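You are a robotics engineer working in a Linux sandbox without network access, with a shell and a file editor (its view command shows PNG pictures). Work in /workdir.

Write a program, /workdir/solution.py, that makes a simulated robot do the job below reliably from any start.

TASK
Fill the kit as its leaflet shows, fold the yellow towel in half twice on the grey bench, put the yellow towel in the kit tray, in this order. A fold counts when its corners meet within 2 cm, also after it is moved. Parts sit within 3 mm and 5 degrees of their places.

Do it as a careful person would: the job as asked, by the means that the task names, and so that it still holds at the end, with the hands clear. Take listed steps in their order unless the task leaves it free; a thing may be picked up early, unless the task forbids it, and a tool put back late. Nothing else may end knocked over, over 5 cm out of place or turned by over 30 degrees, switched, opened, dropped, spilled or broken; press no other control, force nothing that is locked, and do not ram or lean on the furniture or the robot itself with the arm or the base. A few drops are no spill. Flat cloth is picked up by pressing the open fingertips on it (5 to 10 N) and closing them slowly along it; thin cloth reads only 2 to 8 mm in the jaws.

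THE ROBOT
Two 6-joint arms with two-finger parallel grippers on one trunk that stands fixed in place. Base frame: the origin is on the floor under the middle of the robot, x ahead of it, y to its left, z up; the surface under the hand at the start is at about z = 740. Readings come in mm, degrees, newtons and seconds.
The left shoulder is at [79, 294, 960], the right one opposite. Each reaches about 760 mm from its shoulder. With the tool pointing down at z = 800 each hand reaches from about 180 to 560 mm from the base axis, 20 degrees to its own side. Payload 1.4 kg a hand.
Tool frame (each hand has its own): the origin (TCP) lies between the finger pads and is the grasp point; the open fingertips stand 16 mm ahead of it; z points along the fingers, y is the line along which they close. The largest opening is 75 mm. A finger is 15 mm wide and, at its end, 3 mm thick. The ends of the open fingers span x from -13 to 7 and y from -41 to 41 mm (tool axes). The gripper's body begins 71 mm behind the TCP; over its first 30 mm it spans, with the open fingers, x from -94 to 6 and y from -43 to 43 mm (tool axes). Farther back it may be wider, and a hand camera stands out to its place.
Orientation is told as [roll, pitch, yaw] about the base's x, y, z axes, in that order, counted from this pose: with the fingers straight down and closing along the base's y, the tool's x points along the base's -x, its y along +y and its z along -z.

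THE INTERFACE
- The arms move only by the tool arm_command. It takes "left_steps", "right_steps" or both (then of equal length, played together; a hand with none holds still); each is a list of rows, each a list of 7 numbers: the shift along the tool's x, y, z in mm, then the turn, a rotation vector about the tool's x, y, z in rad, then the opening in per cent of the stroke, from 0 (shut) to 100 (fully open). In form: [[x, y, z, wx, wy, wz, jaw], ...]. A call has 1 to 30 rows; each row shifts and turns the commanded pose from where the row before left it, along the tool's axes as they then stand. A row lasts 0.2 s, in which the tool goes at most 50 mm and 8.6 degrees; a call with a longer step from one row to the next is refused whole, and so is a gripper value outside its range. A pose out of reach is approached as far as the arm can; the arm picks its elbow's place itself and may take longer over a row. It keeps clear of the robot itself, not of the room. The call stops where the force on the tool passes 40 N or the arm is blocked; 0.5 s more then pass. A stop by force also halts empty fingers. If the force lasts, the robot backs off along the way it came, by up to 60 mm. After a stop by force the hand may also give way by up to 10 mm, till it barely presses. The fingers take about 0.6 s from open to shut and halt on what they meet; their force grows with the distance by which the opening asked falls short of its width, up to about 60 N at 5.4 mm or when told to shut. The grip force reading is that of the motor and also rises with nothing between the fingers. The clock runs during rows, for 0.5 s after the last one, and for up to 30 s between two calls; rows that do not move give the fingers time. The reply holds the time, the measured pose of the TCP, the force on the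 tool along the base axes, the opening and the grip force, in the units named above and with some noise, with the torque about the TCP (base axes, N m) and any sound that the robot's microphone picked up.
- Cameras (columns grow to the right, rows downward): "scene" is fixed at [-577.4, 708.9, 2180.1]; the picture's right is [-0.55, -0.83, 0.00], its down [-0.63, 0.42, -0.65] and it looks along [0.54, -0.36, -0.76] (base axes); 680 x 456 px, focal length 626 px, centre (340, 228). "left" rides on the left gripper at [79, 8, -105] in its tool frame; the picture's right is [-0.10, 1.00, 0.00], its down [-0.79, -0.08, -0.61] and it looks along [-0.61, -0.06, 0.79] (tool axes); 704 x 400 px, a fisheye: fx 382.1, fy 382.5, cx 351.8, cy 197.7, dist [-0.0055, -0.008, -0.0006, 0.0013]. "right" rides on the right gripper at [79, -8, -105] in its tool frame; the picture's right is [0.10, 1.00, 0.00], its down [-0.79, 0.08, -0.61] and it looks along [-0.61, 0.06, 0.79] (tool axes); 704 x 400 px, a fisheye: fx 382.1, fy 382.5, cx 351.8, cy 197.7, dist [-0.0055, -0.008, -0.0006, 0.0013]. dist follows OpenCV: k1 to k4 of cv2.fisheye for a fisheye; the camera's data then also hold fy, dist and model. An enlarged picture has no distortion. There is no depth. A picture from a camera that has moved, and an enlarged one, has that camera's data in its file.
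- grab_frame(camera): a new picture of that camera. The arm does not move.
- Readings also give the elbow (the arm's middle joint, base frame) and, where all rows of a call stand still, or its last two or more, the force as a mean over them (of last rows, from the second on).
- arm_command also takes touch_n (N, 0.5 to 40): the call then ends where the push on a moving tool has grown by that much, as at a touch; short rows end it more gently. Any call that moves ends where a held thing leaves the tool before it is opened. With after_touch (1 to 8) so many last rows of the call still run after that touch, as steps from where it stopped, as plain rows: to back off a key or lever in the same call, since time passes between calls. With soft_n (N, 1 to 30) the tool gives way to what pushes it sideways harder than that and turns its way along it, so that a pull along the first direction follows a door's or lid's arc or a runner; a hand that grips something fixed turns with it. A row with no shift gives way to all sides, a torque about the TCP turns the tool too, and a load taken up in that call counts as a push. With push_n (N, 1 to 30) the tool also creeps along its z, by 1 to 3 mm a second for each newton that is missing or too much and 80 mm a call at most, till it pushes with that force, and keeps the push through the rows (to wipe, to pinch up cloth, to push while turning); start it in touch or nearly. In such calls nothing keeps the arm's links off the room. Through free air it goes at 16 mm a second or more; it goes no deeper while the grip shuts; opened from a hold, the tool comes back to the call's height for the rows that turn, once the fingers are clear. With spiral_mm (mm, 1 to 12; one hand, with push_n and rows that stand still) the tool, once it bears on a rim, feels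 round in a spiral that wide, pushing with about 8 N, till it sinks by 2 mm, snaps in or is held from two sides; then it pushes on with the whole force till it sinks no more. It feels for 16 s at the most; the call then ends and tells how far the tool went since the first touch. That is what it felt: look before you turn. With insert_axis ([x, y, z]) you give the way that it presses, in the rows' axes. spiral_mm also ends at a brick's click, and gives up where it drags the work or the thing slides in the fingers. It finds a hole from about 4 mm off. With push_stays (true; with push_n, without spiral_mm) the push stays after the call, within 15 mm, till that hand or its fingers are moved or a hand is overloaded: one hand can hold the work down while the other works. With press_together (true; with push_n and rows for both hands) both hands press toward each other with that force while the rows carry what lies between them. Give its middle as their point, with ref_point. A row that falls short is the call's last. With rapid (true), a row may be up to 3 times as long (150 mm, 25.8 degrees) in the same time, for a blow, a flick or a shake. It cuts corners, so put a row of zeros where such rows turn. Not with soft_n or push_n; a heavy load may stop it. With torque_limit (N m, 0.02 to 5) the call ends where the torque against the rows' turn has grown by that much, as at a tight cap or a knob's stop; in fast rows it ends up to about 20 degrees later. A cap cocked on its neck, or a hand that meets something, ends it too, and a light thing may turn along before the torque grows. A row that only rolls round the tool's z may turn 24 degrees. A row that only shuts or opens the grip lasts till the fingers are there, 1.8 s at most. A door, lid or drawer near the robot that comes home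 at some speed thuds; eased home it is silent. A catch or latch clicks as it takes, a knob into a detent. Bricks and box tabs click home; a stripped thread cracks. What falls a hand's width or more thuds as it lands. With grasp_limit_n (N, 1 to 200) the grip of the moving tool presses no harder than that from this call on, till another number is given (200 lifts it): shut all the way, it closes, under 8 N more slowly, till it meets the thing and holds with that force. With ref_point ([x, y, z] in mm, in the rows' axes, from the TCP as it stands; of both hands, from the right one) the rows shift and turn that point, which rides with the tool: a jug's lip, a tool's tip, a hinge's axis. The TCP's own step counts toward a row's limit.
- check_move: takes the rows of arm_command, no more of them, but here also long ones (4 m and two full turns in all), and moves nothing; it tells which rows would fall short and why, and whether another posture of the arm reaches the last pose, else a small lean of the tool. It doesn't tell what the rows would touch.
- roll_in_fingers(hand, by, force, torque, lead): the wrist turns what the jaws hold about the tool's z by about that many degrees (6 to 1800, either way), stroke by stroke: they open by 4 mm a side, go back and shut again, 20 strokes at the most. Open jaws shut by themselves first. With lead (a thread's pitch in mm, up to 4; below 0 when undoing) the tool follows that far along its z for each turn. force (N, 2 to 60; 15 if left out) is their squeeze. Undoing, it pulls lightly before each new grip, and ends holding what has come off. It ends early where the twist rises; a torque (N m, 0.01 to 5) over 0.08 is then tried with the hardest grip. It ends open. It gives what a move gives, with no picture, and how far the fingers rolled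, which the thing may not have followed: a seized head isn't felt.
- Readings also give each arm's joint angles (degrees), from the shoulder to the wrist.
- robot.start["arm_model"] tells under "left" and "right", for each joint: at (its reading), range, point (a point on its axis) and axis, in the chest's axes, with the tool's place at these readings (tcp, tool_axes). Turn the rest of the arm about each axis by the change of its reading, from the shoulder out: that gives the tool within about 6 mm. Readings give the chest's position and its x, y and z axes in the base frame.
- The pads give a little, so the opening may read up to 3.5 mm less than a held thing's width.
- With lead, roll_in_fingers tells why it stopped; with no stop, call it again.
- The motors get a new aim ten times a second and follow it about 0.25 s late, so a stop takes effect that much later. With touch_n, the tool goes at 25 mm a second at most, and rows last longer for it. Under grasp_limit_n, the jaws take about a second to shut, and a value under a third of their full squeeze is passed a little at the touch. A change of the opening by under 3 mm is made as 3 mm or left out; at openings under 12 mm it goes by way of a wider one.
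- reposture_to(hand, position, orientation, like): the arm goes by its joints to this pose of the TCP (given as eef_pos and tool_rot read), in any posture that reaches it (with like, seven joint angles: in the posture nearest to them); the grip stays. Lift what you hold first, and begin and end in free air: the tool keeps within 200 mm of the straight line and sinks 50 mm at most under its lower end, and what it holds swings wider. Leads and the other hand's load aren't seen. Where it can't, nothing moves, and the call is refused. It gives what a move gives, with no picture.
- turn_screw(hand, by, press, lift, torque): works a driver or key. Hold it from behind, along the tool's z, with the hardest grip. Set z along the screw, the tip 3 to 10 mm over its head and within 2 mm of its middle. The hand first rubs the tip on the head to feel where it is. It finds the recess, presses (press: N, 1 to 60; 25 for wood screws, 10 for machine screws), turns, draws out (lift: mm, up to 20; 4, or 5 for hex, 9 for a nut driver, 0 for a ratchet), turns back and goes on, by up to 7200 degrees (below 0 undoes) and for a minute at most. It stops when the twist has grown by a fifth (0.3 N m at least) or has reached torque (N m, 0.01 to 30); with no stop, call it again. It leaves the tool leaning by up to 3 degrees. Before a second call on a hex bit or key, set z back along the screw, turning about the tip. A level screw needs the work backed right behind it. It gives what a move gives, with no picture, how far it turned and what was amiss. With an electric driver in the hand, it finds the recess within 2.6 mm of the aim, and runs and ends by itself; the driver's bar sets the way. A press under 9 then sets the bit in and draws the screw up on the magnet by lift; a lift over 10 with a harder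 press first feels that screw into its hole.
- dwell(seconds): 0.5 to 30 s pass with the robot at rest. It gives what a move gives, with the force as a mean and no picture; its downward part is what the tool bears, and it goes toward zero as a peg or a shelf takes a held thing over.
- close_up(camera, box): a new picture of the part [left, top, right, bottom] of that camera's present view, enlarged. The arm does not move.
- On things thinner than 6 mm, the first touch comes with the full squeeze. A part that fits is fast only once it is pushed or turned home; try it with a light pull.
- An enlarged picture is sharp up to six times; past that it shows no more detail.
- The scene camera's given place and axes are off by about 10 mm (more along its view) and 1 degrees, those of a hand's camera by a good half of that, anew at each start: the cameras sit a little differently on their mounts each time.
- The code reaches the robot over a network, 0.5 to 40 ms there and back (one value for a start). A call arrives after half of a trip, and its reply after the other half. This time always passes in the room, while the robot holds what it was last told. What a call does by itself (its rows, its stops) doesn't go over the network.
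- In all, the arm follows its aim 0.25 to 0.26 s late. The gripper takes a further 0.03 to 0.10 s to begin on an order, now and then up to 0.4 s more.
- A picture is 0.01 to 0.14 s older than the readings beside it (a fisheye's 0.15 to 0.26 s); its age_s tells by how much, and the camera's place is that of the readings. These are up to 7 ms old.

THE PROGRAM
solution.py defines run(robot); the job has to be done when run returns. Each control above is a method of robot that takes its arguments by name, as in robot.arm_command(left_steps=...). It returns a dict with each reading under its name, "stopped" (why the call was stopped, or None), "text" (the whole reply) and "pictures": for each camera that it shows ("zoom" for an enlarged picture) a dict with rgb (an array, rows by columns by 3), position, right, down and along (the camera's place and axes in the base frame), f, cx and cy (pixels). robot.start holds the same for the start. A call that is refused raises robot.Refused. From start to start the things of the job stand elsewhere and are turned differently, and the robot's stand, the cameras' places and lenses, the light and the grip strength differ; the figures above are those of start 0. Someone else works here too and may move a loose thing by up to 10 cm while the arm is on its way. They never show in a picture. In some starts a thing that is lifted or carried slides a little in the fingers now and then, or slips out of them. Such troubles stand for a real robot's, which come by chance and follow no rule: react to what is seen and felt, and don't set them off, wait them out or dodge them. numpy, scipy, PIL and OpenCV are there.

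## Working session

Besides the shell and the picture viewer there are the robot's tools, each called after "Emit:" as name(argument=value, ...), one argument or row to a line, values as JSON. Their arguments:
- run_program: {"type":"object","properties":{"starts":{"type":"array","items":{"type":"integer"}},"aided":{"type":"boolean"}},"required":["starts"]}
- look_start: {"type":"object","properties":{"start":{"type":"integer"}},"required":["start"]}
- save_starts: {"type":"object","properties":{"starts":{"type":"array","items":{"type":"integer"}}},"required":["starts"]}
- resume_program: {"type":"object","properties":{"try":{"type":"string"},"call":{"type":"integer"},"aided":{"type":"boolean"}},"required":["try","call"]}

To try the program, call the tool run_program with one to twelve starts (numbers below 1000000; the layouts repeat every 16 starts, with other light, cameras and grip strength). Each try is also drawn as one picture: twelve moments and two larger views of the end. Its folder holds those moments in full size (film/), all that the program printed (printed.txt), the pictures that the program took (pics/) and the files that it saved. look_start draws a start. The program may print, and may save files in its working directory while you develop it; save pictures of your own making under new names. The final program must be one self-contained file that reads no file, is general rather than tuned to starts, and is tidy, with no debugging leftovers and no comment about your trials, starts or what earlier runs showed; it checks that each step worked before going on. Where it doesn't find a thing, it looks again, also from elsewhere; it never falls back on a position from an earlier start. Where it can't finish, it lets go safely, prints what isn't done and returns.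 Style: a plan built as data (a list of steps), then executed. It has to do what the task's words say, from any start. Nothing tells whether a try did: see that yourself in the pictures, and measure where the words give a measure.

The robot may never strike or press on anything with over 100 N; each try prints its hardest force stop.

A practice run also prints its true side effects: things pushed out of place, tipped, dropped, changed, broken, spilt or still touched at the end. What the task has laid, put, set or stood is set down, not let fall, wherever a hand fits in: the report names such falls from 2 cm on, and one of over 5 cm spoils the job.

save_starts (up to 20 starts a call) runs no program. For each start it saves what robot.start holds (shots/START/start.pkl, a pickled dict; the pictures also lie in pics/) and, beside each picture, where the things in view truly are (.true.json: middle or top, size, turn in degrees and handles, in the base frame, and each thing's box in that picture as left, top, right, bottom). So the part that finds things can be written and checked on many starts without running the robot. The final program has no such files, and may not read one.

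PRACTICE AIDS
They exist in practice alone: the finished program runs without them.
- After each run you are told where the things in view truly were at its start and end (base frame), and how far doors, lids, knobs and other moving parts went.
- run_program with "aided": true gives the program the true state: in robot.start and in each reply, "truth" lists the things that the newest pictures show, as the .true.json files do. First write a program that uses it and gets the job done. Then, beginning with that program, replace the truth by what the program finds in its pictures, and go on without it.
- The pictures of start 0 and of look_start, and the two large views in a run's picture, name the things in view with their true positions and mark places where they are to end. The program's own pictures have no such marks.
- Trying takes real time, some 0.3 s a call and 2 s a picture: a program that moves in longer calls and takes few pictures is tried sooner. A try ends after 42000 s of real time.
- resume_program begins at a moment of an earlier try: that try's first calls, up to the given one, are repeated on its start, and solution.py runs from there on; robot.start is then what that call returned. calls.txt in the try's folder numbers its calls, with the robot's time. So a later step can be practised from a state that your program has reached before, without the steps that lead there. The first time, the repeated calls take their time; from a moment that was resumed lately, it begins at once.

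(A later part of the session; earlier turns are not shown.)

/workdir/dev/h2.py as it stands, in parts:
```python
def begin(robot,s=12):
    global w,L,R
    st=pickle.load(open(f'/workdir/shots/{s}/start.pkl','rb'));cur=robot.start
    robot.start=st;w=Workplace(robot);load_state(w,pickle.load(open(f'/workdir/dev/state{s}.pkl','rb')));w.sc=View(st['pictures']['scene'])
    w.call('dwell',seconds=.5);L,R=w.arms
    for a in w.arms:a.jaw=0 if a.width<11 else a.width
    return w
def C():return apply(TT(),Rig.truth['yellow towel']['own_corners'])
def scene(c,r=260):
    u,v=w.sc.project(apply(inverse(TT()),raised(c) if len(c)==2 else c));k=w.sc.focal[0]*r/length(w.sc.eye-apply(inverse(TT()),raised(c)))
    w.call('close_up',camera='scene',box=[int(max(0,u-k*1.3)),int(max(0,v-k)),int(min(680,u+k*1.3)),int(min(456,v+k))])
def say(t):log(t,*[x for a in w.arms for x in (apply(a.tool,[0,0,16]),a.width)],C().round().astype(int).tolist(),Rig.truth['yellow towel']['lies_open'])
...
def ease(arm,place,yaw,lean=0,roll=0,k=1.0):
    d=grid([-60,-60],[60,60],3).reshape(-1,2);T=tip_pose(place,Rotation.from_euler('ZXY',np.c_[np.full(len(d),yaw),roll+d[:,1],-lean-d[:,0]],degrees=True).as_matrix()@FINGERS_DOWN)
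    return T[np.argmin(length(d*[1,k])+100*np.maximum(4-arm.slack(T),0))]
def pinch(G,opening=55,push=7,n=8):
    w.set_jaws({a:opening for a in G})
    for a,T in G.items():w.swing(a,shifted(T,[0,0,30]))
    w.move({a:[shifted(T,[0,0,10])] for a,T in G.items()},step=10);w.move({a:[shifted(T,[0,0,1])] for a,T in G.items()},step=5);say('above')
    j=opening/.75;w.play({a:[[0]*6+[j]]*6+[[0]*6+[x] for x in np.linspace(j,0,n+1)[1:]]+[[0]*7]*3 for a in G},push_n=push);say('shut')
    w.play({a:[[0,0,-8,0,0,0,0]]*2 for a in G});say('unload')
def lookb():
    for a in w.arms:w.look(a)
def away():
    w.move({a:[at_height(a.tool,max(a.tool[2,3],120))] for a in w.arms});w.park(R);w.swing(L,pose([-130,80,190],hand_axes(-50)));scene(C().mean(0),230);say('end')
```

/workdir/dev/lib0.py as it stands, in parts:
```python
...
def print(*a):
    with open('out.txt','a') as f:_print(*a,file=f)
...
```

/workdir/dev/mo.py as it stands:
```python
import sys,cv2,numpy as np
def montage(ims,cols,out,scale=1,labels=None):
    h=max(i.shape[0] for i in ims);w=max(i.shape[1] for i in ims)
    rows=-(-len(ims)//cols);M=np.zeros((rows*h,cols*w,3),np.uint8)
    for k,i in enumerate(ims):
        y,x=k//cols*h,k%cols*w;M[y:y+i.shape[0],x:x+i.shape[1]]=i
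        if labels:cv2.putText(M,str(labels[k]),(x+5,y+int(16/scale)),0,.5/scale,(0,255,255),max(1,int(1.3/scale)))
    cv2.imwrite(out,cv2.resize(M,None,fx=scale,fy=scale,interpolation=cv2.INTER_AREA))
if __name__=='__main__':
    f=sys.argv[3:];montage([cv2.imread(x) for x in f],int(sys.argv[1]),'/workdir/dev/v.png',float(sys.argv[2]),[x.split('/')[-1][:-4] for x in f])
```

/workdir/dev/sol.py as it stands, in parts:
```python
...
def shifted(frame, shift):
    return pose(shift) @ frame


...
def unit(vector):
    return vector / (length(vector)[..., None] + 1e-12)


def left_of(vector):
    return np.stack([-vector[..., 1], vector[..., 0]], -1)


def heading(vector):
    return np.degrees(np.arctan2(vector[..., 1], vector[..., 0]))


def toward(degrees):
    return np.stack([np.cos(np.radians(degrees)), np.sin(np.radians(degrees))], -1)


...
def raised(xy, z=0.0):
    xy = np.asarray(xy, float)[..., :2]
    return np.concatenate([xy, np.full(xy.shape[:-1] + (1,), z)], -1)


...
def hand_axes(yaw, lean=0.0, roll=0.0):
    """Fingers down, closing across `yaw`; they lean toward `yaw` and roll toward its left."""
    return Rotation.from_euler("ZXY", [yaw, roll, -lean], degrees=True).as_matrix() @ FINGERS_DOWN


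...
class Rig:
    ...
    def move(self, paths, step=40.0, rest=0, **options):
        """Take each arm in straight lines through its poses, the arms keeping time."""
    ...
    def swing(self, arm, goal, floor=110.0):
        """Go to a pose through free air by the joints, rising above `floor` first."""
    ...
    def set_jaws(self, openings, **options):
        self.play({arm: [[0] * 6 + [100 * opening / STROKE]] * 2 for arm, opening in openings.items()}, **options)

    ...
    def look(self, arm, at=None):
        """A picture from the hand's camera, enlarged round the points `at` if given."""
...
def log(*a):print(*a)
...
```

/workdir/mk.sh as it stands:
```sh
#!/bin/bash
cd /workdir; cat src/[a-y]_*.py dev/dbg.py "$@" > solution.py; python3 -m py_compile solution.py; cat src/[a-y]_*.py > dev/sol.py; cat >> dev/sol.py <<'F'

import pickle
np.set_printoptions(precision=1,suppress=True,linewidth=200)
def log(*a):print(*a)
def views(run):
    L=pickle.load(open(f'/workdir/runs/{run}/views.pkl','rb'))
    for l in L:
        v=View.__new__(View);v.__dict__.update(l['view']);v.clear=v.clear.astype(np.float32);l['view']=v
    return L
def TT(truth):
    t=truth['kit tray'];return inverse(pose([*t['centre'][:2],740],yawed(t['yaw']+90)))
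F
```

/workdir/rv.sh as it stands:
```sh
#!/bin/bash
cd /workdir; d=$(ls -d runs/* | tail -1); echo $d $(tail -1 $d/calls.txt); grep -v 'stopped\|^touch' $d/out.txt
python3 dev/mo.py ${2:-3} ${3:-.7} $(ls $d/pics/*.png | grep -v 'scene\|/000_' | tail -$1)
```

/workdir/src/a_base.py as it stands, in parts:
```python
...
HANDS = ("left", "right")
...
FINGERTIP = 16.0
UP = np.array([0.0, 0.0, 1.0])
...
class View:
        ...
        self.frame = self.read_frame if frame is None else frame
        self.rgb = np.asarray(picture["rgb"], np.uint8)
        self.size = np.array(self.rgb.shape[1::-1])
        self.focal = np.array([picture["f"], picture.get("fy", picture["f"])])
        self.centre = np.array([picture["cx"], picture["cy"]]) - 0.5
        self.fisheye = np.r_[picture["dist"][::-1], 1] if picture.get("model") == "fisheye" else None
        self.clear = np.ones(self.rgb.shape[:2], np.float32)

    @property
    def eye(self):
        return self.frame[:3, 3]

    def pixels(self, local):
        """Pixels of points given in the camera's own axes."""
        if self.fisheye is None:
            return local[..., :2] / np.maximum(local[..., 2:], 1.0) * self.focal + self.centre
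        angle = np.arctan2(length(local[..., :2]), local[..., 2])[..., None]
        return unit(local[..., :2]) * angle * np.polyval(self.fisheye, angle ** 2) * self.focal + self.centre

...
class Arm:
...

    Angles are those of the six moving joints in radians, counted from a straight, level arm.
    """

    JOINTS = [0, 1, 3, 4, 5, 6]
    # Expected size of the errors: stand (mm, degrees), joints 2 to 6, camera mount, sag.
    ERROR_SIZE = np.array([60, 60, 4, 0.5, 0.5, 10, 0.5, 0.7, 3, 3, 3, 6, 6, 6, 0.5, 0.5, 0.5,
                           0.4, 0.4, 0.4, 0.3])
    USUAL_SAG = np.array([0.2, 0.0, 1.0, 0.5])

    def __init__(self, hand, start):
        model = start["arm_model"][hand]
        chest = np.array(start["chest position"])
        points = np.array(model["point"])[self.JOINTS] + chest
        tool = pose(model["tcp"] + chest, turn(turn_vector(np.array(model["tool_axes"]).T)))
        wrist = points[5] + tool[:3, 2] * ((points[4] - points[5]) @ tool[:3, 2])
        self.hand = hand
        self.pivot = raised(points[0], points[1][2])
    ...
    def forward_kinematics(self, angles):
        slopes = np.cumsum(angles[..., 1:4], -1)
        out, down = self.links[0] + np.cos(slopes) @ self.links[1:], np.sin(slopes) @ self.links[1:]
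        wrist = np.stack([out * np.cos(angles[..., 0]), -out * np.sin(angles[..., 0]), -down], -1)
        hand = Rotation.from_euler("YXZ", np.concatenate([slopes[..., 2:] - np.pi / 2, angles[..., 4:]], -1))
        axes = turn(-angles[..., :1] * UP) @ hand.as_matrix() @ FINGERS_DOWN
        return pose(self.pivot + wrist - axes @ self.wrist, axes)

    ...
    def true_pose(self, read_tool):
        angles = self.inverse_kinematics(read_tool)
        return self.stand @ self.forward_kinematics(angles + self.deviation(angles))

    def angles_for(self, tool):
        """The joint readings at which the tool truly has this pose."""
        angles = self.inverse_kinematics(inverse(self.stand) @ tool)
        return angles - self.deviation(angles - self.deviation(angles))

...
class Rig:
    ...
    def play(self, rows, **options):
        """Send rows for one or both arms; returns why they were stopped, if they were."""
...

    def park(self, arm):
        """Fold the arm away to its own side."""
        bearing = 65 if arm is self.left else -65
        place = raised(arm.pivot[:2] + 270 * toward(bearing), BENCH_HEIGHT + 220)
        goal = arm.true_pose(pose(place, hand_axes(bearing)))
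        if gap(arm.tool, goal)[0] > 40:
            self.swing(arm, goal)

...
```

View /workdir/dev/v.png

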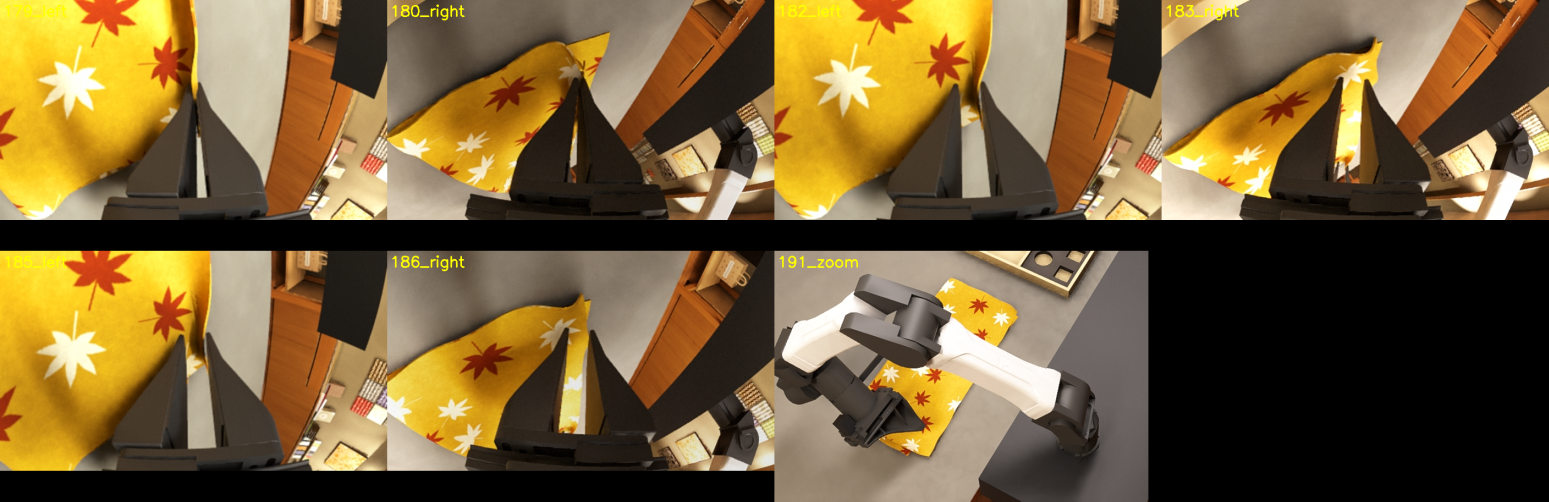

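```bash
cd /workdir; cat > dev/e5.py <<'E'
@guarded
def run(robot):
    begin(robot);scene([60,380]);say('start');c=C()[:,:2];a0=(c[0]+c[1])/2;a1=(c[2]+c[3])/2;t=unit(a1-a0);n=-left_of(t);yaw=heading(t)
    P={R:a0+50*t,L:a1-50*t}
    G={a:ease(a,raised(P[a]),yaw,k=9) for a in P};pinch(G,50);lookb()
    lean={a:np.degrees(np.arcsin(G[a][:2,2]@t)) for a in P};log(lean.values())
    def go(path,step=25):w.move({a:[ease(a,raised(P[a]+s*n,z),yaw,lean[a],roll) for s,z,roll in path] for a in P},step=step,rest=2)
    go([(0,40,0),(0,120,0),(0,175,0)],15);say('hang');scene([60,380,50]);lookb()
    go([(0,150,0),(-40,125,0),(-90,80,10),(-140,30,30),(-160,12,35)],12);say('down');scene([-20,380,50]);lookb()
    w.set_jaws({a:20 for a in P});say('open')
    go([(-190,50,35),(-170,110,0)],10);say('back');lookb()
    away()
E
./mk.sh dev/h2.py dev/e5.py
```

```text
(no output)
```

Emit:
resume_program(
  try="runs/017_start12",
  call=119,
  aided=true,
)

```text
start 12: the program ran to its end; ended at 235 s after 27 calls; force stops 0; side effects: none; picture: runs/024_start12/film.png
truly, at the start (base frame, mm): red plum stamp middle [544.0, -384.0, 760.0], turned -145.0 degrees; blue wave stamp middle [236.0, -366.0, 760.0], turned -152.0 degrees; green pine stamp middle [437.0, -390.0, 760.0], turned 10.0 degrees; purple iris stamp middle [486.0, -334.0, 760.0], turned -20.0 degrees; red ink jar middle [313.0, -261.0, 760.0], turned 162.0 degrees; blue ink jar middle [334.0, -370.0, 760.0], turned -70.0 degrees; green ink jar middle [480.0, -277.0, 760.0], turned 2.0 degrees; yellow towel middle [368.0, 324.0, 759.0], its own corners [[394.0, 341.0, 741.0], [380.0, 239.0, 746.0], [397.0, 271.0, 793.0], [275.0, 432.0, 741.0]], 26% lying open; grey bench top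 [535.0, 80.0, 740.0], turned 90.0 degrees; kit tray top [449.0, -105.0, 745.0], turned 90.0 degrees; kit tray middle [395.0, -105.0, 753.0], turned -90.0 degrees
truly, at the end (base frame, mm): red plum stamp middle [544.0, -384.0, 760.0], turned -145.0 degrees; blue wave stamp middle [236.0, -366.0, 760.0], turned -152.0 degrees; green pine stamp middle [437.0, -390.0, 760.0], turned 10.0 degrees; purple iris stamp middle [486.0, -334.0, 760.0], turned -20.0 degrees; red ink jar middle [313.0, -261.0, 760.0], turned 162.0 degrees; blue ink jar middle [334.0, -370.0, 760.0], turned -70.0 degrees; green ink jar middle [480.0, -277.0, 760.0], turned 2.0 degrees; yellow towel middle [360.0, 275.0, 744.0], its own corners [[404.0, 93.0, 742.0], [396.0, 110.0, 741.0], [440.0, 439.0, 741.0], [465.0, 380.0, 750.0]], 50% lying open; grey bench top [535.0, 80.0, 740.0], turned 90.0 degrees; kit tray top [449.0, -105.0, 745.0], turned 90.0 degrees; kit tray middle [395.0, -105.0, 753.0], turned -90.0 degrees
```

```bash
cd /workdir; ./rv.sh 11 4 .55
```

```text
runs/024_start12 146 235.1 s close_up
[2 1s] start [-162.9  722.   145.1] 74.5 [ -97.  -291.2  145.2] 29.9 [[201, 184, 5], [-105, 231, 1], [-61, 549, 3], [239, 505, 11]] 0.99
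[7 8s] above [ 81.5 476.8   2.4] 49.5 [ 53.8 257.4   5.5] 50.0 [[201, 184, 5], [-105, 231, 1], [-61, 549, 3], [239, 505, 11]] 0.99
[8 28s] shut [ 87.9 475.8   1.5] 2.2 [ 68.6 288.9   3.5] 2.0 [[186, 193, 2], [-54, 229, 1], [-30, 556, 3], [219, 513, 11]] 0.83
[9 32s] unload [ 87.4 475.7   2.4] 2.2 [ 67.6 286.1   5.2] 2.0 [[186, 193, 2], [-54, 229, 1], [-30, 556, 3], [219, 513, 11]] 0.83
[11 34s] dict_values([np.float64(29.999999999999897), np.float64(0.0)])
[12 44s] hang [ 79.8 475.5 167.5] 2.2 [ 50.9 251.4 155.6] 2.0 [[48, 201, 26], [45, 221, 23], [84, 545, 54], [111, 463, 27]] 0.15
[16 60s] down [-71.8 500.3  15.6] 2.0 [-99.  278.   20.5] 2.0 [[9, 201, 6], [0, 217, 1], [54, 542, 1], [77, 482, 10]] 0.47
[20 64s] open [-71.8 500.3  15.6] 20.1 [-102.4  275.8   17.4] 20.1 [[10, 199, 4], [1, 215, 1], [55, 542, 1], [77, 482, 10]] 0.49
[21 69s] back [-85.9 499.5 109.1] 20.1 [-114.3  279.4  109.6] 20.1 [[9, 198, 2], [1, 215, 1], [45, 544, 1], [70, 485, 10]] 0.5
[27 77s] end [-132.4   81.   176.3] 20.1 [-208.8 -433.   200.7] 20.1 [[9, 198, 2], [1, 215, 1], [45, 544, 1], [70, 485, 10]] 0.5
```

View /workdir/dev/v.png

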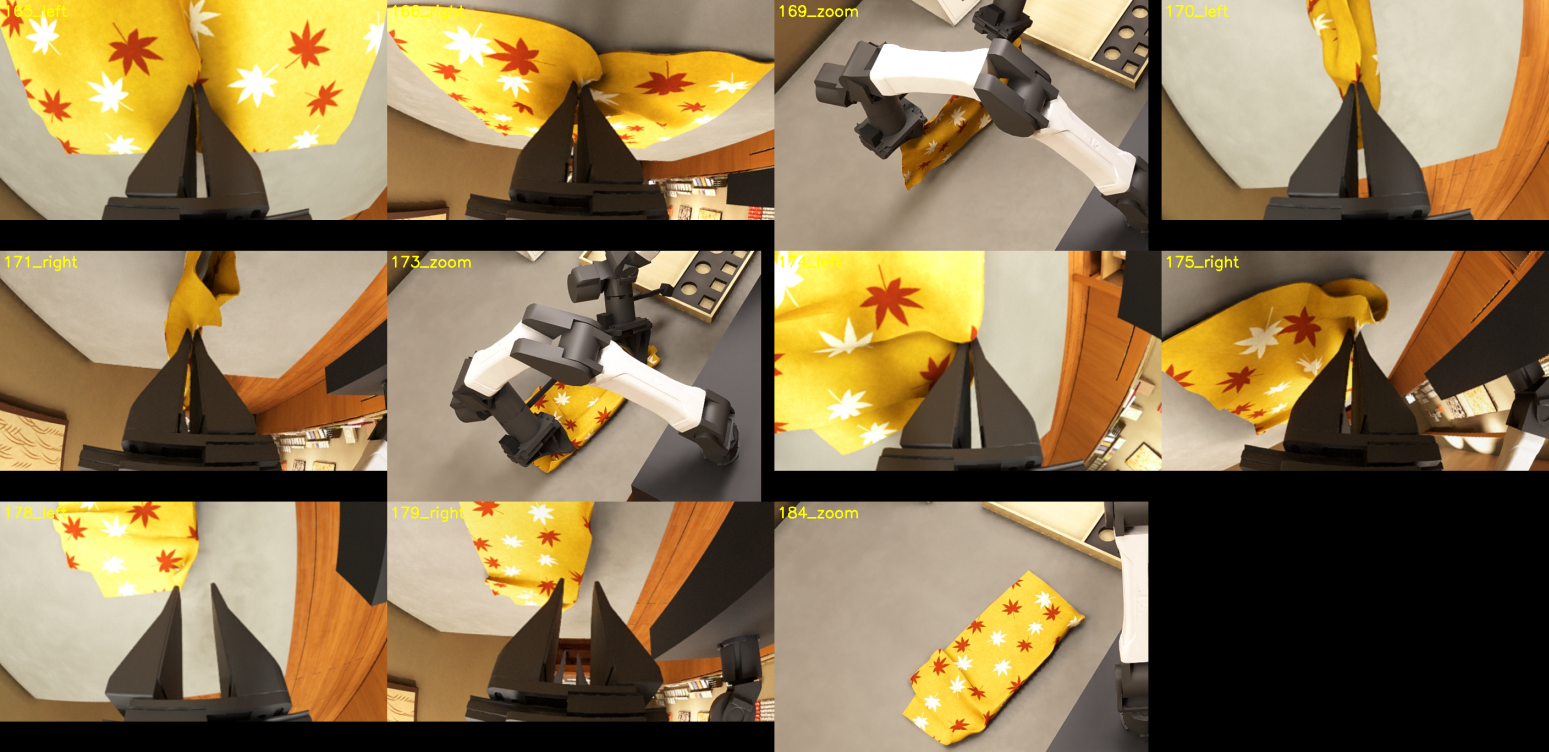

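```bash
cd /workdir; python3 - <<'E'
p='src/a_base.py';s=open(p).read()
s=s.replace('''    USUAL_SAG = np.array([0.2, 0.0, 1.0, 0.5])
''','''    USUAL_SAG = np.array([0.4, -0.2, 0.9, 0.4])
    STIFFNESS = np.array([80, 80, 80, 10, 10, 10]) * 1000.0
''')
s=s.replace('''    @property
    def tool(self):
''','''    def preloaded(self, tool, force):
        """The pose to aim at so that the fingertips, held at `tool`, exert this force."""
        angles = self.angles_for(tool)
        tips = self.true_pose(self.forward_kinematics(angles + 1e-4 * np.eye(7, 6))) @ [0, 0, FINGERTIP, 1]
        torques = (tips[:6, :3] - tips[6, :3]) @ force / 1e-4
        return self.true_pose(self.forward_kinematics(angles + torques / self.STIFFNESS))

    @property
    def tool(self):
''')
s=s.replace('''    def park(self, arm):''','''    def bear_down(self, arms, newtons):
        """Press harder on what the hands touch; a negative force takes the load off again."""
        self.move({arm: [arm.preloaded(arm.tool, -newtons * UP)] for arm in arms}, step=6, rest=1)

    def park(self, arm):''')
open(p,'w').write(s)
p='dev/h2.py';s=open(p).read()
a=s.index("    j=opening/.75");b=s.index("def lookb")
s=s[:a]+'''    w.bear_down(G,push);say('press');log([w.last[h+'_ft_force'] for h in HANDS])
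    j=opening/.75;w.play({a:[[0]*6+[x] for x in np.linspace(j,0,n+1)[1:]]+[[0]*7]*2 for a in G});say('shut')
    w.bear_down(G,-push);say('unload')
'''+s[b:]
open(p,'w').write(s)
E
cat > dev/e5.py <<'E'
@guarded
def run(robot):
    begin(robot);scene([60,380]);say('start');c=C()[:,:2];a0=(c[0]+c[1])/2;a1=(c[2]+c[3])/2+[6,0];t=unit(a1-a0);n=-left_of(t);yaw=heading(t)
    P={R:a0+32*t,L:a1-32*t}
    G={a:ease(a,raised(P[a]),yaw,k=9) for a in P};pinch(G,50);lookb()
    lean={a:np.degrees(np.arcsin(G[a][:2,2]@t)) for a in P};log(lean.values());P[R]-=5*t;P[L]+=5*t
    def go(path,step=25):w.move({a:[ease(a,raised(P[a]+s*n,z),yaw,lean[a],roll) for s,z,roll in path] for a in P},step=step,rest=2)
    go([(0,40,0),(0,120,0),(0,165,0)],15);say('hang');scene([60,380,50]);lookb()
    go([(0,150,0),(-40,125,0),(-90,80,10),(-140,30,30),(-160,12,35)],12);say('down');scene([-20,380,50]);lookb()
    w.set_jaws({a:20 for a in P});say('open')
    go([(-190,50,35),(-170,110,0)],10);say('back');lookb()
    away()
E
./mk.sh dev/h2.py dev/e5.py
```

```text
(no output)
```

Emit:
resume_program(
  try="runs/017_start12",
  call=119,
  aided=true,
)

```text
start 12: the program ran to its end; ended at 236 s after 28 calls; force stops 0; side effects: none; picture: runs/025_start12/film.png
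truly, at the start (base frame, mm): red plum stamp middle [544.0, -384.0, 760.0], turned -145.0 degrees; blue wave stamp middle [236.0, -366.0, 760.0], turned -152.0 degrees; green pine stamp middle [437.0, -390.0, 760.0], turned 10.0 degrees; purple iris stamp middle [486.0, -334.0, 760.0], turned -20.0 degrees; red ink jar middle [313.0, -261.0, 760.0], turned 162.0 degrees; blue ink jar middle [334.0, -370.0, 760.0], turned -70.0 degrees; green ink jar middle [480.0, -277.0, 760.0], turned 2.0 degrees; yellow towel middle [368.0, 324.0, 759.0], its own corners [[394.0, 341.0, 741.0], [380.0, 239.0, 746.0], [397.0, 271.0, 793.0], [275.0, 432.0, 741.0]], 26% lying open; grey bench top [535.0, 80.0, 740.0], turned 90.0 degrees; kit tray top [449.0, -105.0, 745.0], turned 90.0 degrees; kit tray middle [395.0, -105.0, 753.0], turned -90.0 degrees
truly, at the end (base frame, mm): red plum stamp middle [544.0, -384.0, 760.0], turned -145.0 degrees; blue wave stamp middle [236.0, -366.0, 760.0], turned -152.0 degrees; green pine stamp middle [437.0, -390.0, 760.0], turned 10.0 degrees; purple iris stamp middle [486.0, -334.0, 760.0], turned -20.0 degrees; red ink jar middle [313.0, -261.0, 760.0], turned 162.0 degrees; blue ink jar middle [334.0, -370.0, 760.0], turned -70.0 degrees; green ink jar middle [480.0, -277.0, 760.0], turned 2.0 degrees; yellow towel middle [358.0, 287.0, 743.0], its own corners [[414.0, 111.0, 743.0], [395.0, 111.0, 742.0], [444.0, 441.0, 741.0], [449.0, 432.0, 752.0]], 51% lying open; grey bench top [535.0, 80.0, 740.0], turned 90.0 degrees; kit tray top [449.0, -105.0, 745.0], turned 90.0 degrees; kit tray middle [395.0, -105.0, 753.0], turned -90.0 degrees
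```

```bash
cd /workdir; ./rv.sh 11 4 .55
```

```text
runs/025_start12 147 236.0 s close_up
[2 1s] start [-163.   721.9  144.9] 74.5 [ -97.  -291.2  145.3] 29.9 [[201, 184, 5], [-105, 231, 1], [-61, 549, 3], [239, 505, 11]] 0.99
[7 8s] above [ 88.4 494.8   2. ] 49.5 [ 52.5 240.6   7.4] 50.0 [[201, 184, 5], [-105, 231, 1], [-61, 549, 3], [239, 505, 11]] 0.99
[8 13s] press [ 88.2 495.1   0.6] 49.5 [ 50.2 238.7   1.8] 50.0 [[201, 184, 5], [-105, 231, 1], [-61, 549, 3], [239, 505, 11]] 0.99
[8 13s] [[-1.5, -0.1, 6.2], [0.5, 1.5, 7.9]]
[9 21s] shut [ 88.7 495.1   0.6] 2.0 [ 49.8 238.6   1.4] 2.0 [[179, 186, 6], [-85, 225, 1], [-35, 552, 3], [217, 506, 11]] 0.87
[10 26s] unload [ 89.4 494.6   2.1] 2.0 [ 51.4 240.3   5.6] 2.0 [[179, 187, 6], [-85, 225, 1], [-35, 552, 3], [217, 506, 11]] 0.87
[12 28s] dict_values([np.float64(23.999999999999925), np.float64(0.0)])
[13 37s] hang [ 90.1 497.  157.1] 2.0 [ 50.9 234.2 160.1] 2.0 [[72, 209, 18], [64, 209, 22], [77, 529, 21], [92, 520, 22]] 0.09
[17 53s] down [-60.4 525.9  19. ] 2.0 [-99.  261.1  22.2] 2.0 [[19, 216, 4], [-1, 216, 2], [49, 546, 1], [54, 537, 12]] 0.43
[21 59s] open [-62.9 526.   16.5] 20.1 [-100.8  260.9   21.3] 20.1 [[19, 216, 3], [0, 216, 2], [49, 546, 1], [54, 537, 12]] 0.48
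[22 63s] back [-78.6 526.1 107.2] 20.1 [-118.7  257.5  106.4] 20.1 [[19, 216, 3], [0, 216, 2], [49, 546, 1], [54, 537, 12]] 0.51
[28 71s] end [-130.8   80.4  174.8] 20.1 [-210.4 -433.1  201. ] 20.1 [[19, 216, 3], [0, 216, 2], [49, 546, 1], [54, 537, 12]] 0.51
```

View /workdir/dev/v.png

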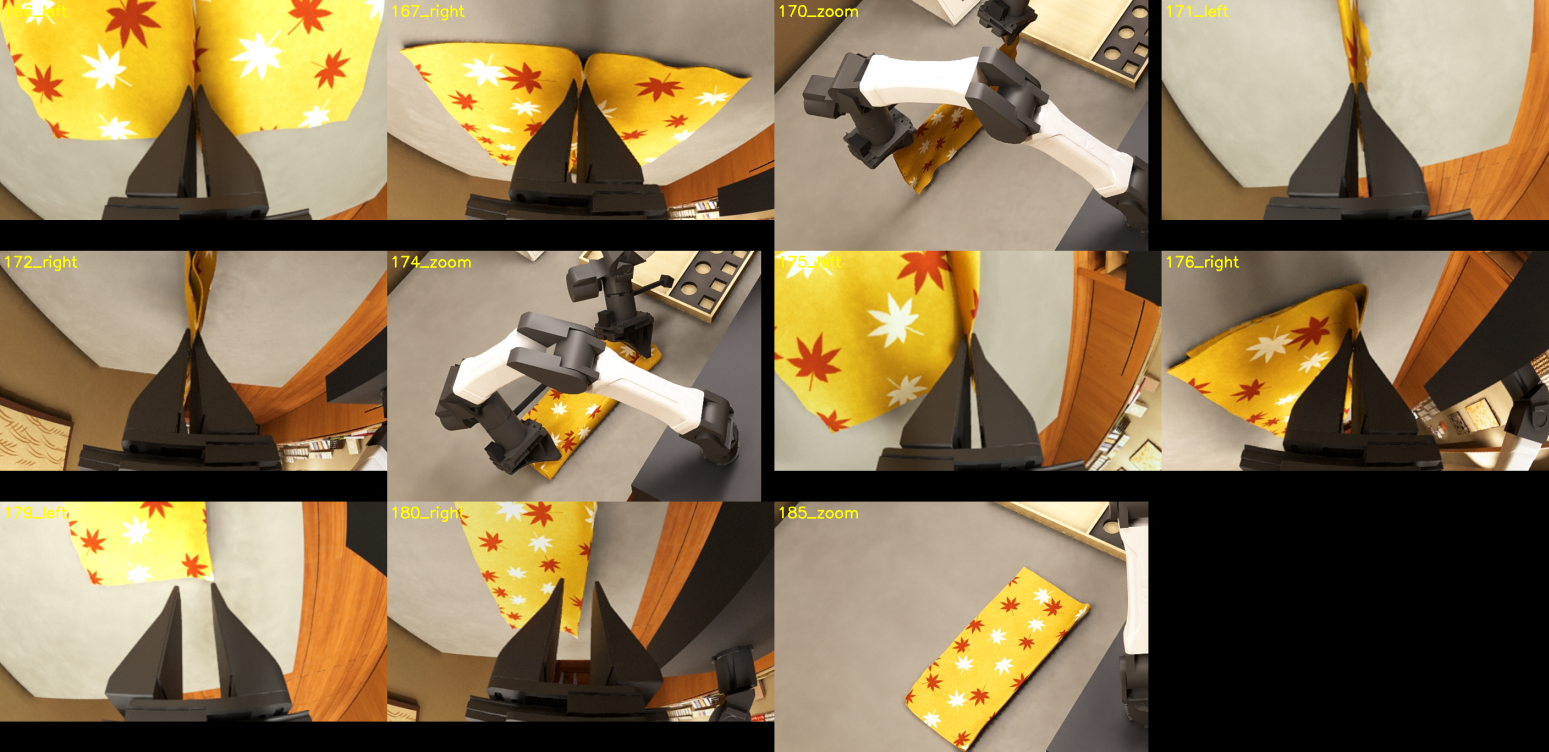

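```bash
cd /workdir; cat > dev/e5.py <<'E'
@guarded
def run(robot):
    begin(robot);scene([0,380]);say('start');c=C()[:,:2];a0=(c[0]+c[1])/2;a1=c[2];n=unit(a1-a0);t=-left_of(n);yaw=heading(t)
    P={L:(a0+a1)/2-70*t+3*n}
    G={a:ease(a,raised(P[a],2),yaw,k=9) for a in P};pinch(G,60);w.look(L)
    lean={a:np.degrees(np.arcsin(G[a][:2,2]@t)) for a in P};log(lean.values())
    def go(path,step=25):w.move({a:[ease(a,raised(P[a]+s*n,z),yaw,lean[a],-roll) for s,z,roll in path] for a in P},step=step,rest=2)
    go([(0,40,0),(0,120,0),(0,165,0)],15);say('hang');scene([-30,380,50]);w.look(L)
    go([(0,150,0),(-40,125,0),(-90,80,-10),(-140,30,-30),(-160,14,-35)],12);say('down');scene([-50,300,50]);w.look(L)
    w.set_jaws({a:24 for a in P});say('open')
    go([(-190,50,-35),(-170,110,0)],10);say('back');w.look(L)
    away()
E
./mk.sh dev/h2.py dev/e5.py
```

```text
(no output)
```

Emit:
resume_program(
  try="runs/025_start12",
  call=147,
  aided=true,
)

```text
start 12: the program ran to its end; ended at 270 s after 22 calls; force stops 0; side effects: none; picture: runs/026_start12/film.png
truly, at the start (base frame, mm): red plum stamp middle [544.0, -384.0, 760.0], turned -145.0 degrees; blue wave stamp middle [236.0, -366.0, 760.0], turned -152.0 degrees; green pine stamp middle [437.0, -390.0, 760.0], turned 10.0 degrees; purple iris stamp middle [486.0, -334.0, 760.0], turned -20.0 degrees; red ink jar middle [313.0, -261.0, 760.0], turned 162.0 degrees; blue ink jar middle [334.0, -370.0, 760.0], turned -70.0 degrees; green ink jar middle [480.0, -277.0, 760.0], turned 2.0 degrees; yellow towel middle [368.0, 324.0, 759.0], its own corners [[394.0, 341.0, 741.0], [380.0, 239.0, 746.0], [397.0, 271.0, 793.0], [275.0, 432.0, 741.0]], 26% lying open; grey bench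 top [535.0, 80.0, 740.0], turned 90.0 degrees; kit tray top [449.0, -105.0, 745.0], turned 90.0 degrees; kit tray middle [395.0, -105.0, 753.0], turned -90.0 degrees
truly, at the end (base frame, mm): red plum stamp middle [544.0, -384.0, 760.0], turned -145.0 degrees; blue wave stamp middle [236.0, -366.0, 760.0], turned -152.0 degrees; green pine stamp middle [437.0, -390.0, 760.0], turned 10.0 degrees; purple iris stamp middle [486.0, -334.0, 760.0], turned -20.0 degrees; red ink jar middle [313.0, -261.0, 760.0], turned 162.0 degrees; blue ink jar middle [334.0, -370.0, 760.0], turned -70.0 degrees; green ink jar middle [480.0, -277.0, 760.0], turned 2.0 degrees; yellow towel middle [331.0, 196.0, 749.0], its own corners [[417.0, 259.0, 752.0], [367.0, 243.0, 741.0], [383.0, 290.0, 751.0], [400.0, 267.0, 760.0]], 27% lying open; grey bench top [535.0, 80.0, 740.0], turned 90.0 degrees; kit tray top [449.0, -105.0, 745.0], turned 90.0 degrees; kit tray middle [395.0, -105.0, 753.0], turned -90.0 degrees
```

```bash
cd /workdir; ./rv.sh 8 4 .55
```

```text
runs/026_start12 169 270.2 s close_up
[2 64s] start [-130.8   80.2  174.7] 20.1 [-210.2 -433.   200.9] 20.1 [[19, 216, 3], [0, 216, 2], [49, 546, 1], [54, 537, 12]] 0.51
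[6 68s] above [-37.2 392.    3.9] 60.2 [-210.2 -433.   200.9] 20.1 [[19, 216, 3], [0, 216, 2], [49, 546, 1], [54, 537, 12]] 0.51
[7 71s] press [-37.  392.3   2.2] 60.2 [-210.2 -433.   200.9] 20.1 [[19, 216, 3], [0, 216, 2], [49, 546, 1], [54, 537, 12]] 0.51
[7 71s] [[-0.7, -0.5, 5.9], [0.7, -0.3, -0.4]]
[8 96s] shut [-36.5 394.5   2.4] 2.4 [-210.2 -433.   200.9] 20.1 [[15, 236, 3], [-15, 229, 6], [31, 542, 1], [33, 518, 11]] 0.45
[9 99s] unload [-36.8 394.2   3.1] 2.4 [-210.2 -433.   200.9] 20.1 [[15, 236, 3], [-15, 229, 6], [31, 542, 1], [33, 518, 11]] 0.45
[10 100s] dict_values([np.float64(0.0)])
[11 110s] hang [-41.8 393.2 159.3] 2.4 [-210.2 -433.   200.9] 20.1 [[17, 378, 3], [-24, 354, 1], [-16, 433, 1], [-3, 435, 17]] 0.1
[14 125s] down [-57.2 233.2  17.9] 2.4 [-210.2 -433.   200.9] 20.1 [[21, 364, 12], [-28, 348, 1], [-13, 394, 12], [4, 370, 21]] 0.26
[17 129s] open [-56.3 232.6  17.5] 24.3 [-210.2 -433.   200.9] 20.1 [[22, 364, 12], [-28, 348, 1], [-12, 395, 11], [5, 372, 20]] 0.27
[18 131s] back [-60.7 222.  109.3] 24.3 [-210.2 -433.   200.9] 20.1 [[22, 364, 12], [-28, 348, 1], [-12, 395, 11], [5, 372, 20]] 0.27
[22 134s] end [-131.3   81.7  176.9] 24.3 [-210.2 -433.   200.9] 20.1 [[22, 364, 12], [-28, 348, 1], [-12, 395, 11], [5, 372, 20]] 0.27
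```

View /workdir/dev/v.png

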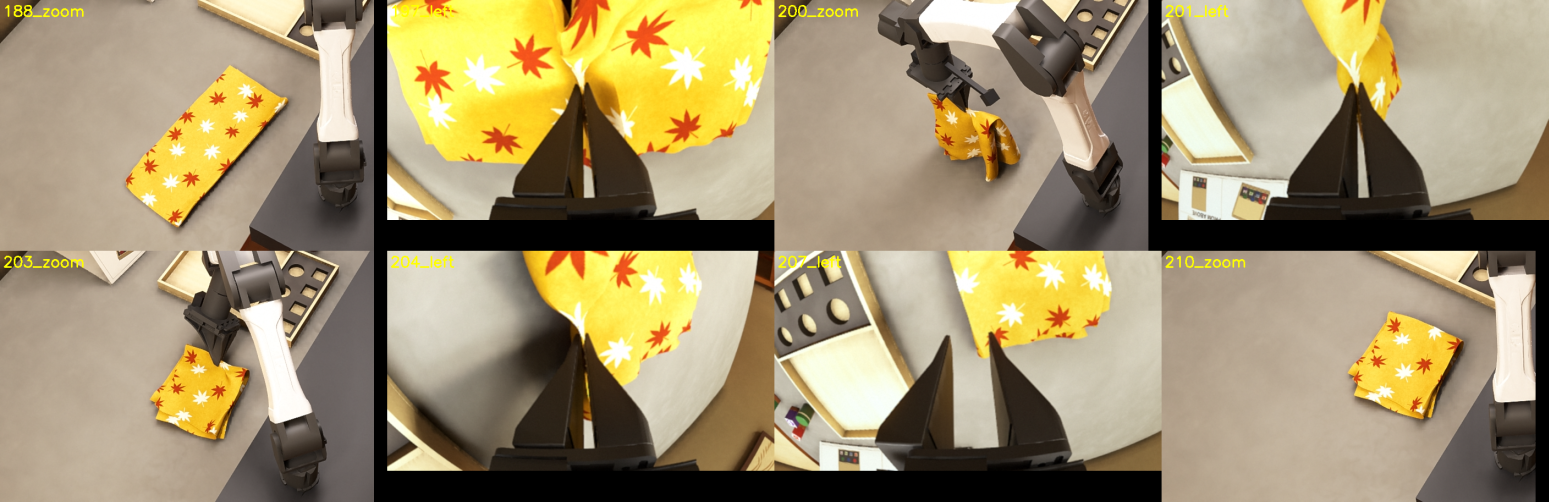

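```bash
cd /workdir; cat >> dev/h2.py <<'E'
def shove(a,path,opening=70,push=4):
    # path: (xy,yaw)
    T=[ease(a,raised(p,2),y,k=9) for p,y in path];w.set_jaws({a:opening});w.swing(a,shifted(T[0],[0,0,30]));w.move({a:[shifted(T[0],[0,0,10])]},step=10);w.move({a:[T[0]]},step=5);w.bear_down([a],push)
    z=a.tool[2,3]-T[0][2,3];w.move({a:[shifted(t,z*UP) for t in T[1:]]},step=14,rest=1);say('slid');w.bear_down([a],-push);w.move({a:[shifted(a.tool,[0,0,60])]},step=20)
def carry(P,n,yaw,lean,path,step=25):
    w.move({a:[ease(a,raised(P[a]+s*n,z),yaw[a],lean[a],-roll*np.sign(-left_of(toward(yaw[a]))@n)*-1) for s,z,roll in path] for a in P},step=step,rest=2)
E
cat > dev/e5.py <<'E'
@guarded
def run(robot):
    begin(robot);scene([0,380]);say('start');c=C()[:,:2];a0=(c[0]+c[1])/2;a1=c[2];n=unit(a1-a0);t=-left_of(n);m=(a0+a1)/2-76*t;h=heading(n)
    piv=m-60*n
    shove(L,[(piv+170*toward(x)+np.array([-10,-50])*(h-x)/(h+12),x) for x in np.linspace(h,-12,10)]);away()
    c=C()[:,:2];a0=(c[0]+c[1])/2;a1=c[2];n=unit(a1-a0);t=left_of(n);m=(a0+a1)/2+76*t;log(m,heading(n))
    shove(L,[(m-45*t,heading(t)-180),(np.array([-20,235])-45*t,heading(t)-180)]);away()
    c=C()[:,:2];a0=(c[0]+c[1])/2;a1=c[2];n=unit(a1-a0);t=left_of(n);e=(a0+a1)/2+4*n;log(e,heading(n))
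    P={R:e+30*t,L:e+128*t};yaw={R:heading(t),L:heading(-t)}
    G={a:ease(a,raised(P[a],2),yaw[a],30,k=9) for a in P};pinch(G,60);lookb();scene([-30,250,50])
    lean={a:np.degrees(np.arcsin(G[a][:2,2]@toward(yaw[a]))) for a in P};log(lean.values());P[R]-=3*t;P[L]+=3*t
    go=lambda path,step:carry(P,n,yaw,lean,path,step)
    go([(0,40,0),(0,120,0),(20,160,0)],15);say('hang');scene([-30,250,50]);lookb()
    go([(20,145,0),(-20,120,0),(-70,75,10),(-120,30,30),(-140,14,35)],12);say('down');scene([-50,250,50]);lookb()
    w.set_jaws({a:24 for a in P});say('open')
    go([(-165,50,35),(-150,110,0)],10);say('back')
    away()
E
sed -i 's/-roll\*np.sign(-left_of(toward(yaw\[a\]))@n)\*-1/roll*np.sign(left_of(toward(yaw[a]))@n)/' dev/h2.py
./mk.sh dev/h2.py dev/e5.py; cd dev; python3 -c "
from sol import *
print(hand_axes(90,0,30)[:,2],hand_axes(90,30,0)[:,2])"
```

```text
[-0.5  0.  -0.9] [ 0.   0.5 -0.9]
```

```bash
cd /workdir; python3 - <<'E'
p='dev/e5.py';s=open(p).read()
s=s.replace("begin(robot);scene([0,380]);say('start');",'''begin(robot);scene([60,380]);say('start');c=C()[:,:2];a0=(c[0]+c[1])/2;a1=(c[2]+c[3])/2+[6,0];t=unit(a1-a0);n=-left_of(t);yaw={a:heading(t) for a in w.arms}
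    P={R:a0+32*t+4*n,L:a1-32*t+4*n}
    G={a:ease(a,raised(P[a]),yaw[a],k=9) for a in P};pinch(G,50)
    lean={a:np.degrees(np.arcsin(G[a][:2,2]@t)) for a in P};P[R]-=5*t;P[L]+=5*t
    go=lambda path,step:carry(P,n,yaw,lean,path,step)
    go([(0,40,0),(0,120,0),(0,160,0)],15);say('hang')
    go([(0,150,0),(-40,125,0),(-90,80,10),(-140,30,30),(-160,12,35)],12);say('down')
    w.set_jaws({a:20 for a in P});say('open')
    go([(-190,50,35),(-170,110,0)],10);away()
    ''')
open(p,'w').write(s)
E
./mk.sh dev/h2.py dev/e5.py
```

```text
(no output)
```

Emit:
resume_program(
  try="runs/017_start12",
  call=119,
  aided=true,
)

```text
start 12: the program ran to its end; ended at 331 s after 65 calls; force stops 0; side effects: none; picture: runs/027_start12/film.png
truly, at the start (base frame, mm): red plum stamp middle [544.0, -384.0, 760.0], turned -145.0 degrees; blue wave stamp middle [236.0, -366.0, 760.0], turned -152.0 degrees; green pine stamp middle [437.0, -390.0, 760.0], turned 10.0 degrees; purple iris stamp middle [486.0, -334.0, 760.0], turned -20.0 degrees; red ink jar middle [313.0, -261.0, 760.0], turned 162.0 degrees; blue ink jar middle [334.0, -370.0, 760.0], turned -70.0 degrees; green ink jar middle [480.0, -277.0, 760.0], turned 2.0 degrees; yellow towel middle [368.0, 324.0, 759.0], its own corners [[394.0, 341.0, 741.0], [380.0, 239.0, 746.0], [397.0, 271.0, 793.0], [275.0, 432.0, 741.0]], 26% lying open; grey bench top [535.0, 80.0, 740.0], turned 90.0 degrees; kit tray top [449.0, -105.0, 745.0], turned 90.0 degrees; kit tray middle [395.0, -105.0, 753.0], turned -90.0 degrees
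truly, at the end (base frame, mm): red plum stamp middle [544.0, -384.0, 760.0], turned -145.0 degrees; blue wave stamp middle [236.0, -366.0, 760.0], turned -152.0 degrees; green pine stamp middle [437.0, -390.0, 760.0], turned 10.0 degrees; purple iris stamp middle [486.0, -334.0, 760.0], turned -20.0 degrees; red ink jar middle [313.0, -261.0, 760.0], turned 162.0 degrees; blue ink jar middle [334.0, -370.0, 760.0], turned -70.0 degrees; green ink jar middle [480.0, -277.0, 760.0], turned 2.0 degrees; yellow towel middle [322.0, 148.0, 750.0], its own corners [[390.0, 81.0, 748.0], [355.0, 64.0, 741.0], [397.0, 66.0, 745.0], [377.0, 64.0, 754.0]], 26% lying open; grey bench top [535.0, 80.0, 740.0], turned 90.0 degrees; kit tray top [449.0, -105.0, 745.0], turned 90.0 degrees; kit tray middle [395.0, -105.0, 753.0], turned -90.0 degrees
```

```bash
cd /workdir; ./rv.sh 13 4 .55
```

```text
runs/027_start12 184 330.7 s close_up
[2 1s] start [-163.   721.9  144.9] 74.5 [ -97.  -291.2  145.3] 29.9 [[201, 184, 5], [-105, 231, 1], [-61, 549, 3], [239, 505, 11]] 0.99
[7 8s] above [ 92.7 495.    2.2] 49.5 [ 54.9 238.8   6.3] 50.0 [[201, 184, 5], [-105, 231, 1], [-61, 549, 3], [239, 505, 11]] 0.99
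[8 14s] press [ 92.2 495.6   0.7] 49.6 [ 54.5 239.1   2.2] 50.0 [[201, 184, 5], [-105, 231, 1], [-61, 549, 3], [239, 505, 11]] 0.99
[8 14s] [[-0.7, -1.2, 7.0], [-0.6, -0.3, 7.2]]
[9 32s] shut [ 90.8 495.2   0.7] 2.0 [ 54.3 239.    2.2] 5.6 [[167, 180, 4], [-80, 222, 1], [-38, 549, 4], [220, 501, 11]] 0.85
[10 39s] unload [ 91.3 494.7   2. ] 2.0 [ 55.6 241.4   5. ] 2.6 [[157, 179, 2], [-73, 220, 1], [-38, 548, 4], [220, 497, 11]] 0.83
[11 49s] hang [ 92.6 494.5 151.3] 2.0 [ 54.9 238.1 158. ] 2.6 [[48, 192, 49], [58, 214, 22], [74, 523, 16], [89, 508, 16]] 0.12
[12 65s] down [-61.9 521.3  13.9] 2.0 [-101.9  261.9   25.9] 2.6 [[-2, 204, 1], [26, 226, 7], [72, 532, 1], [72, 519, 12]] 0.45
[13 68s] open [-58.8 526.   14.6] 20.1 [-101.1  255.1   22.8] 20.6 [[2, 201, 3], [30, 224, 6], [70, 530, 1], [70, 517, 12]] 0.48
[18 79s] end [-127.2   79.8  173.6] 20.1 [-211.2 -433.9  203.7] 20.6 [[3, 201, 4], [30, 224, 7], [70, 530, 1], [70, 517, 12]] 0.5
[24 108s] slid [112.2 242.9   1.1] 69.5 [-211.2 -433.9  203.7] 20.6 [[-121, 165, 9], [-91, 153, 4], [148, 161, 1], [136, 161, 12]] 0.46
[29 116s] end [-130.9   77.6  179.2] 69.7 [-211.2 -433.9  203.7] 20.6 [[-121, 165, 9], [-91, 153, 4], [148, 161, 1], [136, 162, 12]] 0.46
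[29 116s] [ 20.4 236. ] 0.45113854678728116
[35 127s] slid [ -9.8 189.1   2.2] 69.5 [-211.2 -433.9  203.7] 20.6 [[-152, 179, 8], [-124, 163, 5], [146, 161, 1], [134, 161, 12]] 0.48
[40 134s] end [-129.8   78.1  176.4] 69.7 [-211.2 -433.9  203.7] 20.6 [[-157, 184, 7], [-129, 167, 6], [146, 161, 1], [134, 161, 12]] 0.49
[40 134s] [  5.5 168. ] -2.8722931852012756
[45 145s] above [ 10.8 295.8   6.3] 59.7 [  5.7 200.4   7.2] 60.5 [[-157, 183, 7], [-129, 167, 5], [146, 161, 1], [134, 161, 12]] 0.49
[46 150s] press [ 10.6 296.6   4.5] 59.7 [  4.7 199.3   4.3] 60.4 [[-157, 183, 7], [-129, 167, 5], [147, 161, 1], [134, 161, 12]] 0.49
[46 150s] [[-0.1, 0.6, 7.3], [1.1, 0.3, 6.7]]
[47 180s] shut [  9.  295.2   5.1] 3.6 [  3.5 200.3   4.7] 4.2 [[-126, 173, 5], [-106, 167, 1], [122, 162, 1], [106, 164, 13]] 0.39
[48 188s] unload [ 10.1 293.6   6.5] 3.6 [  7.8 202.3   8.6] 4.2 [[-124, 172, 5], [-103, 166, 1], [124, 163, 1], [109, 166, 13]] 0.39
[51 190s] dict_values([np.float64(30.000000000000004), np.float64(29.999999999999993)])
[52 199s] hang [ 30.2 294.6 160.8] 3.4 [ 25.1 198.7 162.3] 4.2 [[13, 174, 28], [22, 168, 63], [26, 175, 26], [34, 166, 58]] 0.1
[56 215s] down [-117.4  303.6   25.4] 3.4 [-123.1  203.6   30.9] 4.2 [[-6, 187, 9], [-41, 170, 1], [1, 171, 5], [-18, 169, 15]] 0.23
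[60 231s] open [-118.7  307.4   23.5] 24.5 [-123.1  196.3   26.6] 24.1 [[-5, 186, 8], [-40, 169, 1], [2, 172, 4], [-17, 169, 13]] 0.24
[61 233s] back [-125.9  309.5   27.8] 24.5 [-123.   196.3   26.6] 24.1 [[-5, 186, 8], [-40, 169, 1], [2, 172, 4], [-17, 169, 13]] 0.24
[65 242s] end [-127.4   77.8  177.3] 24.5 [-215.2 -431.5  199.9] 24.1 [[-5, 186, 8], [-40, 169, 1], [2, 171, 5], [-18, 169, 14]] 0.26
```

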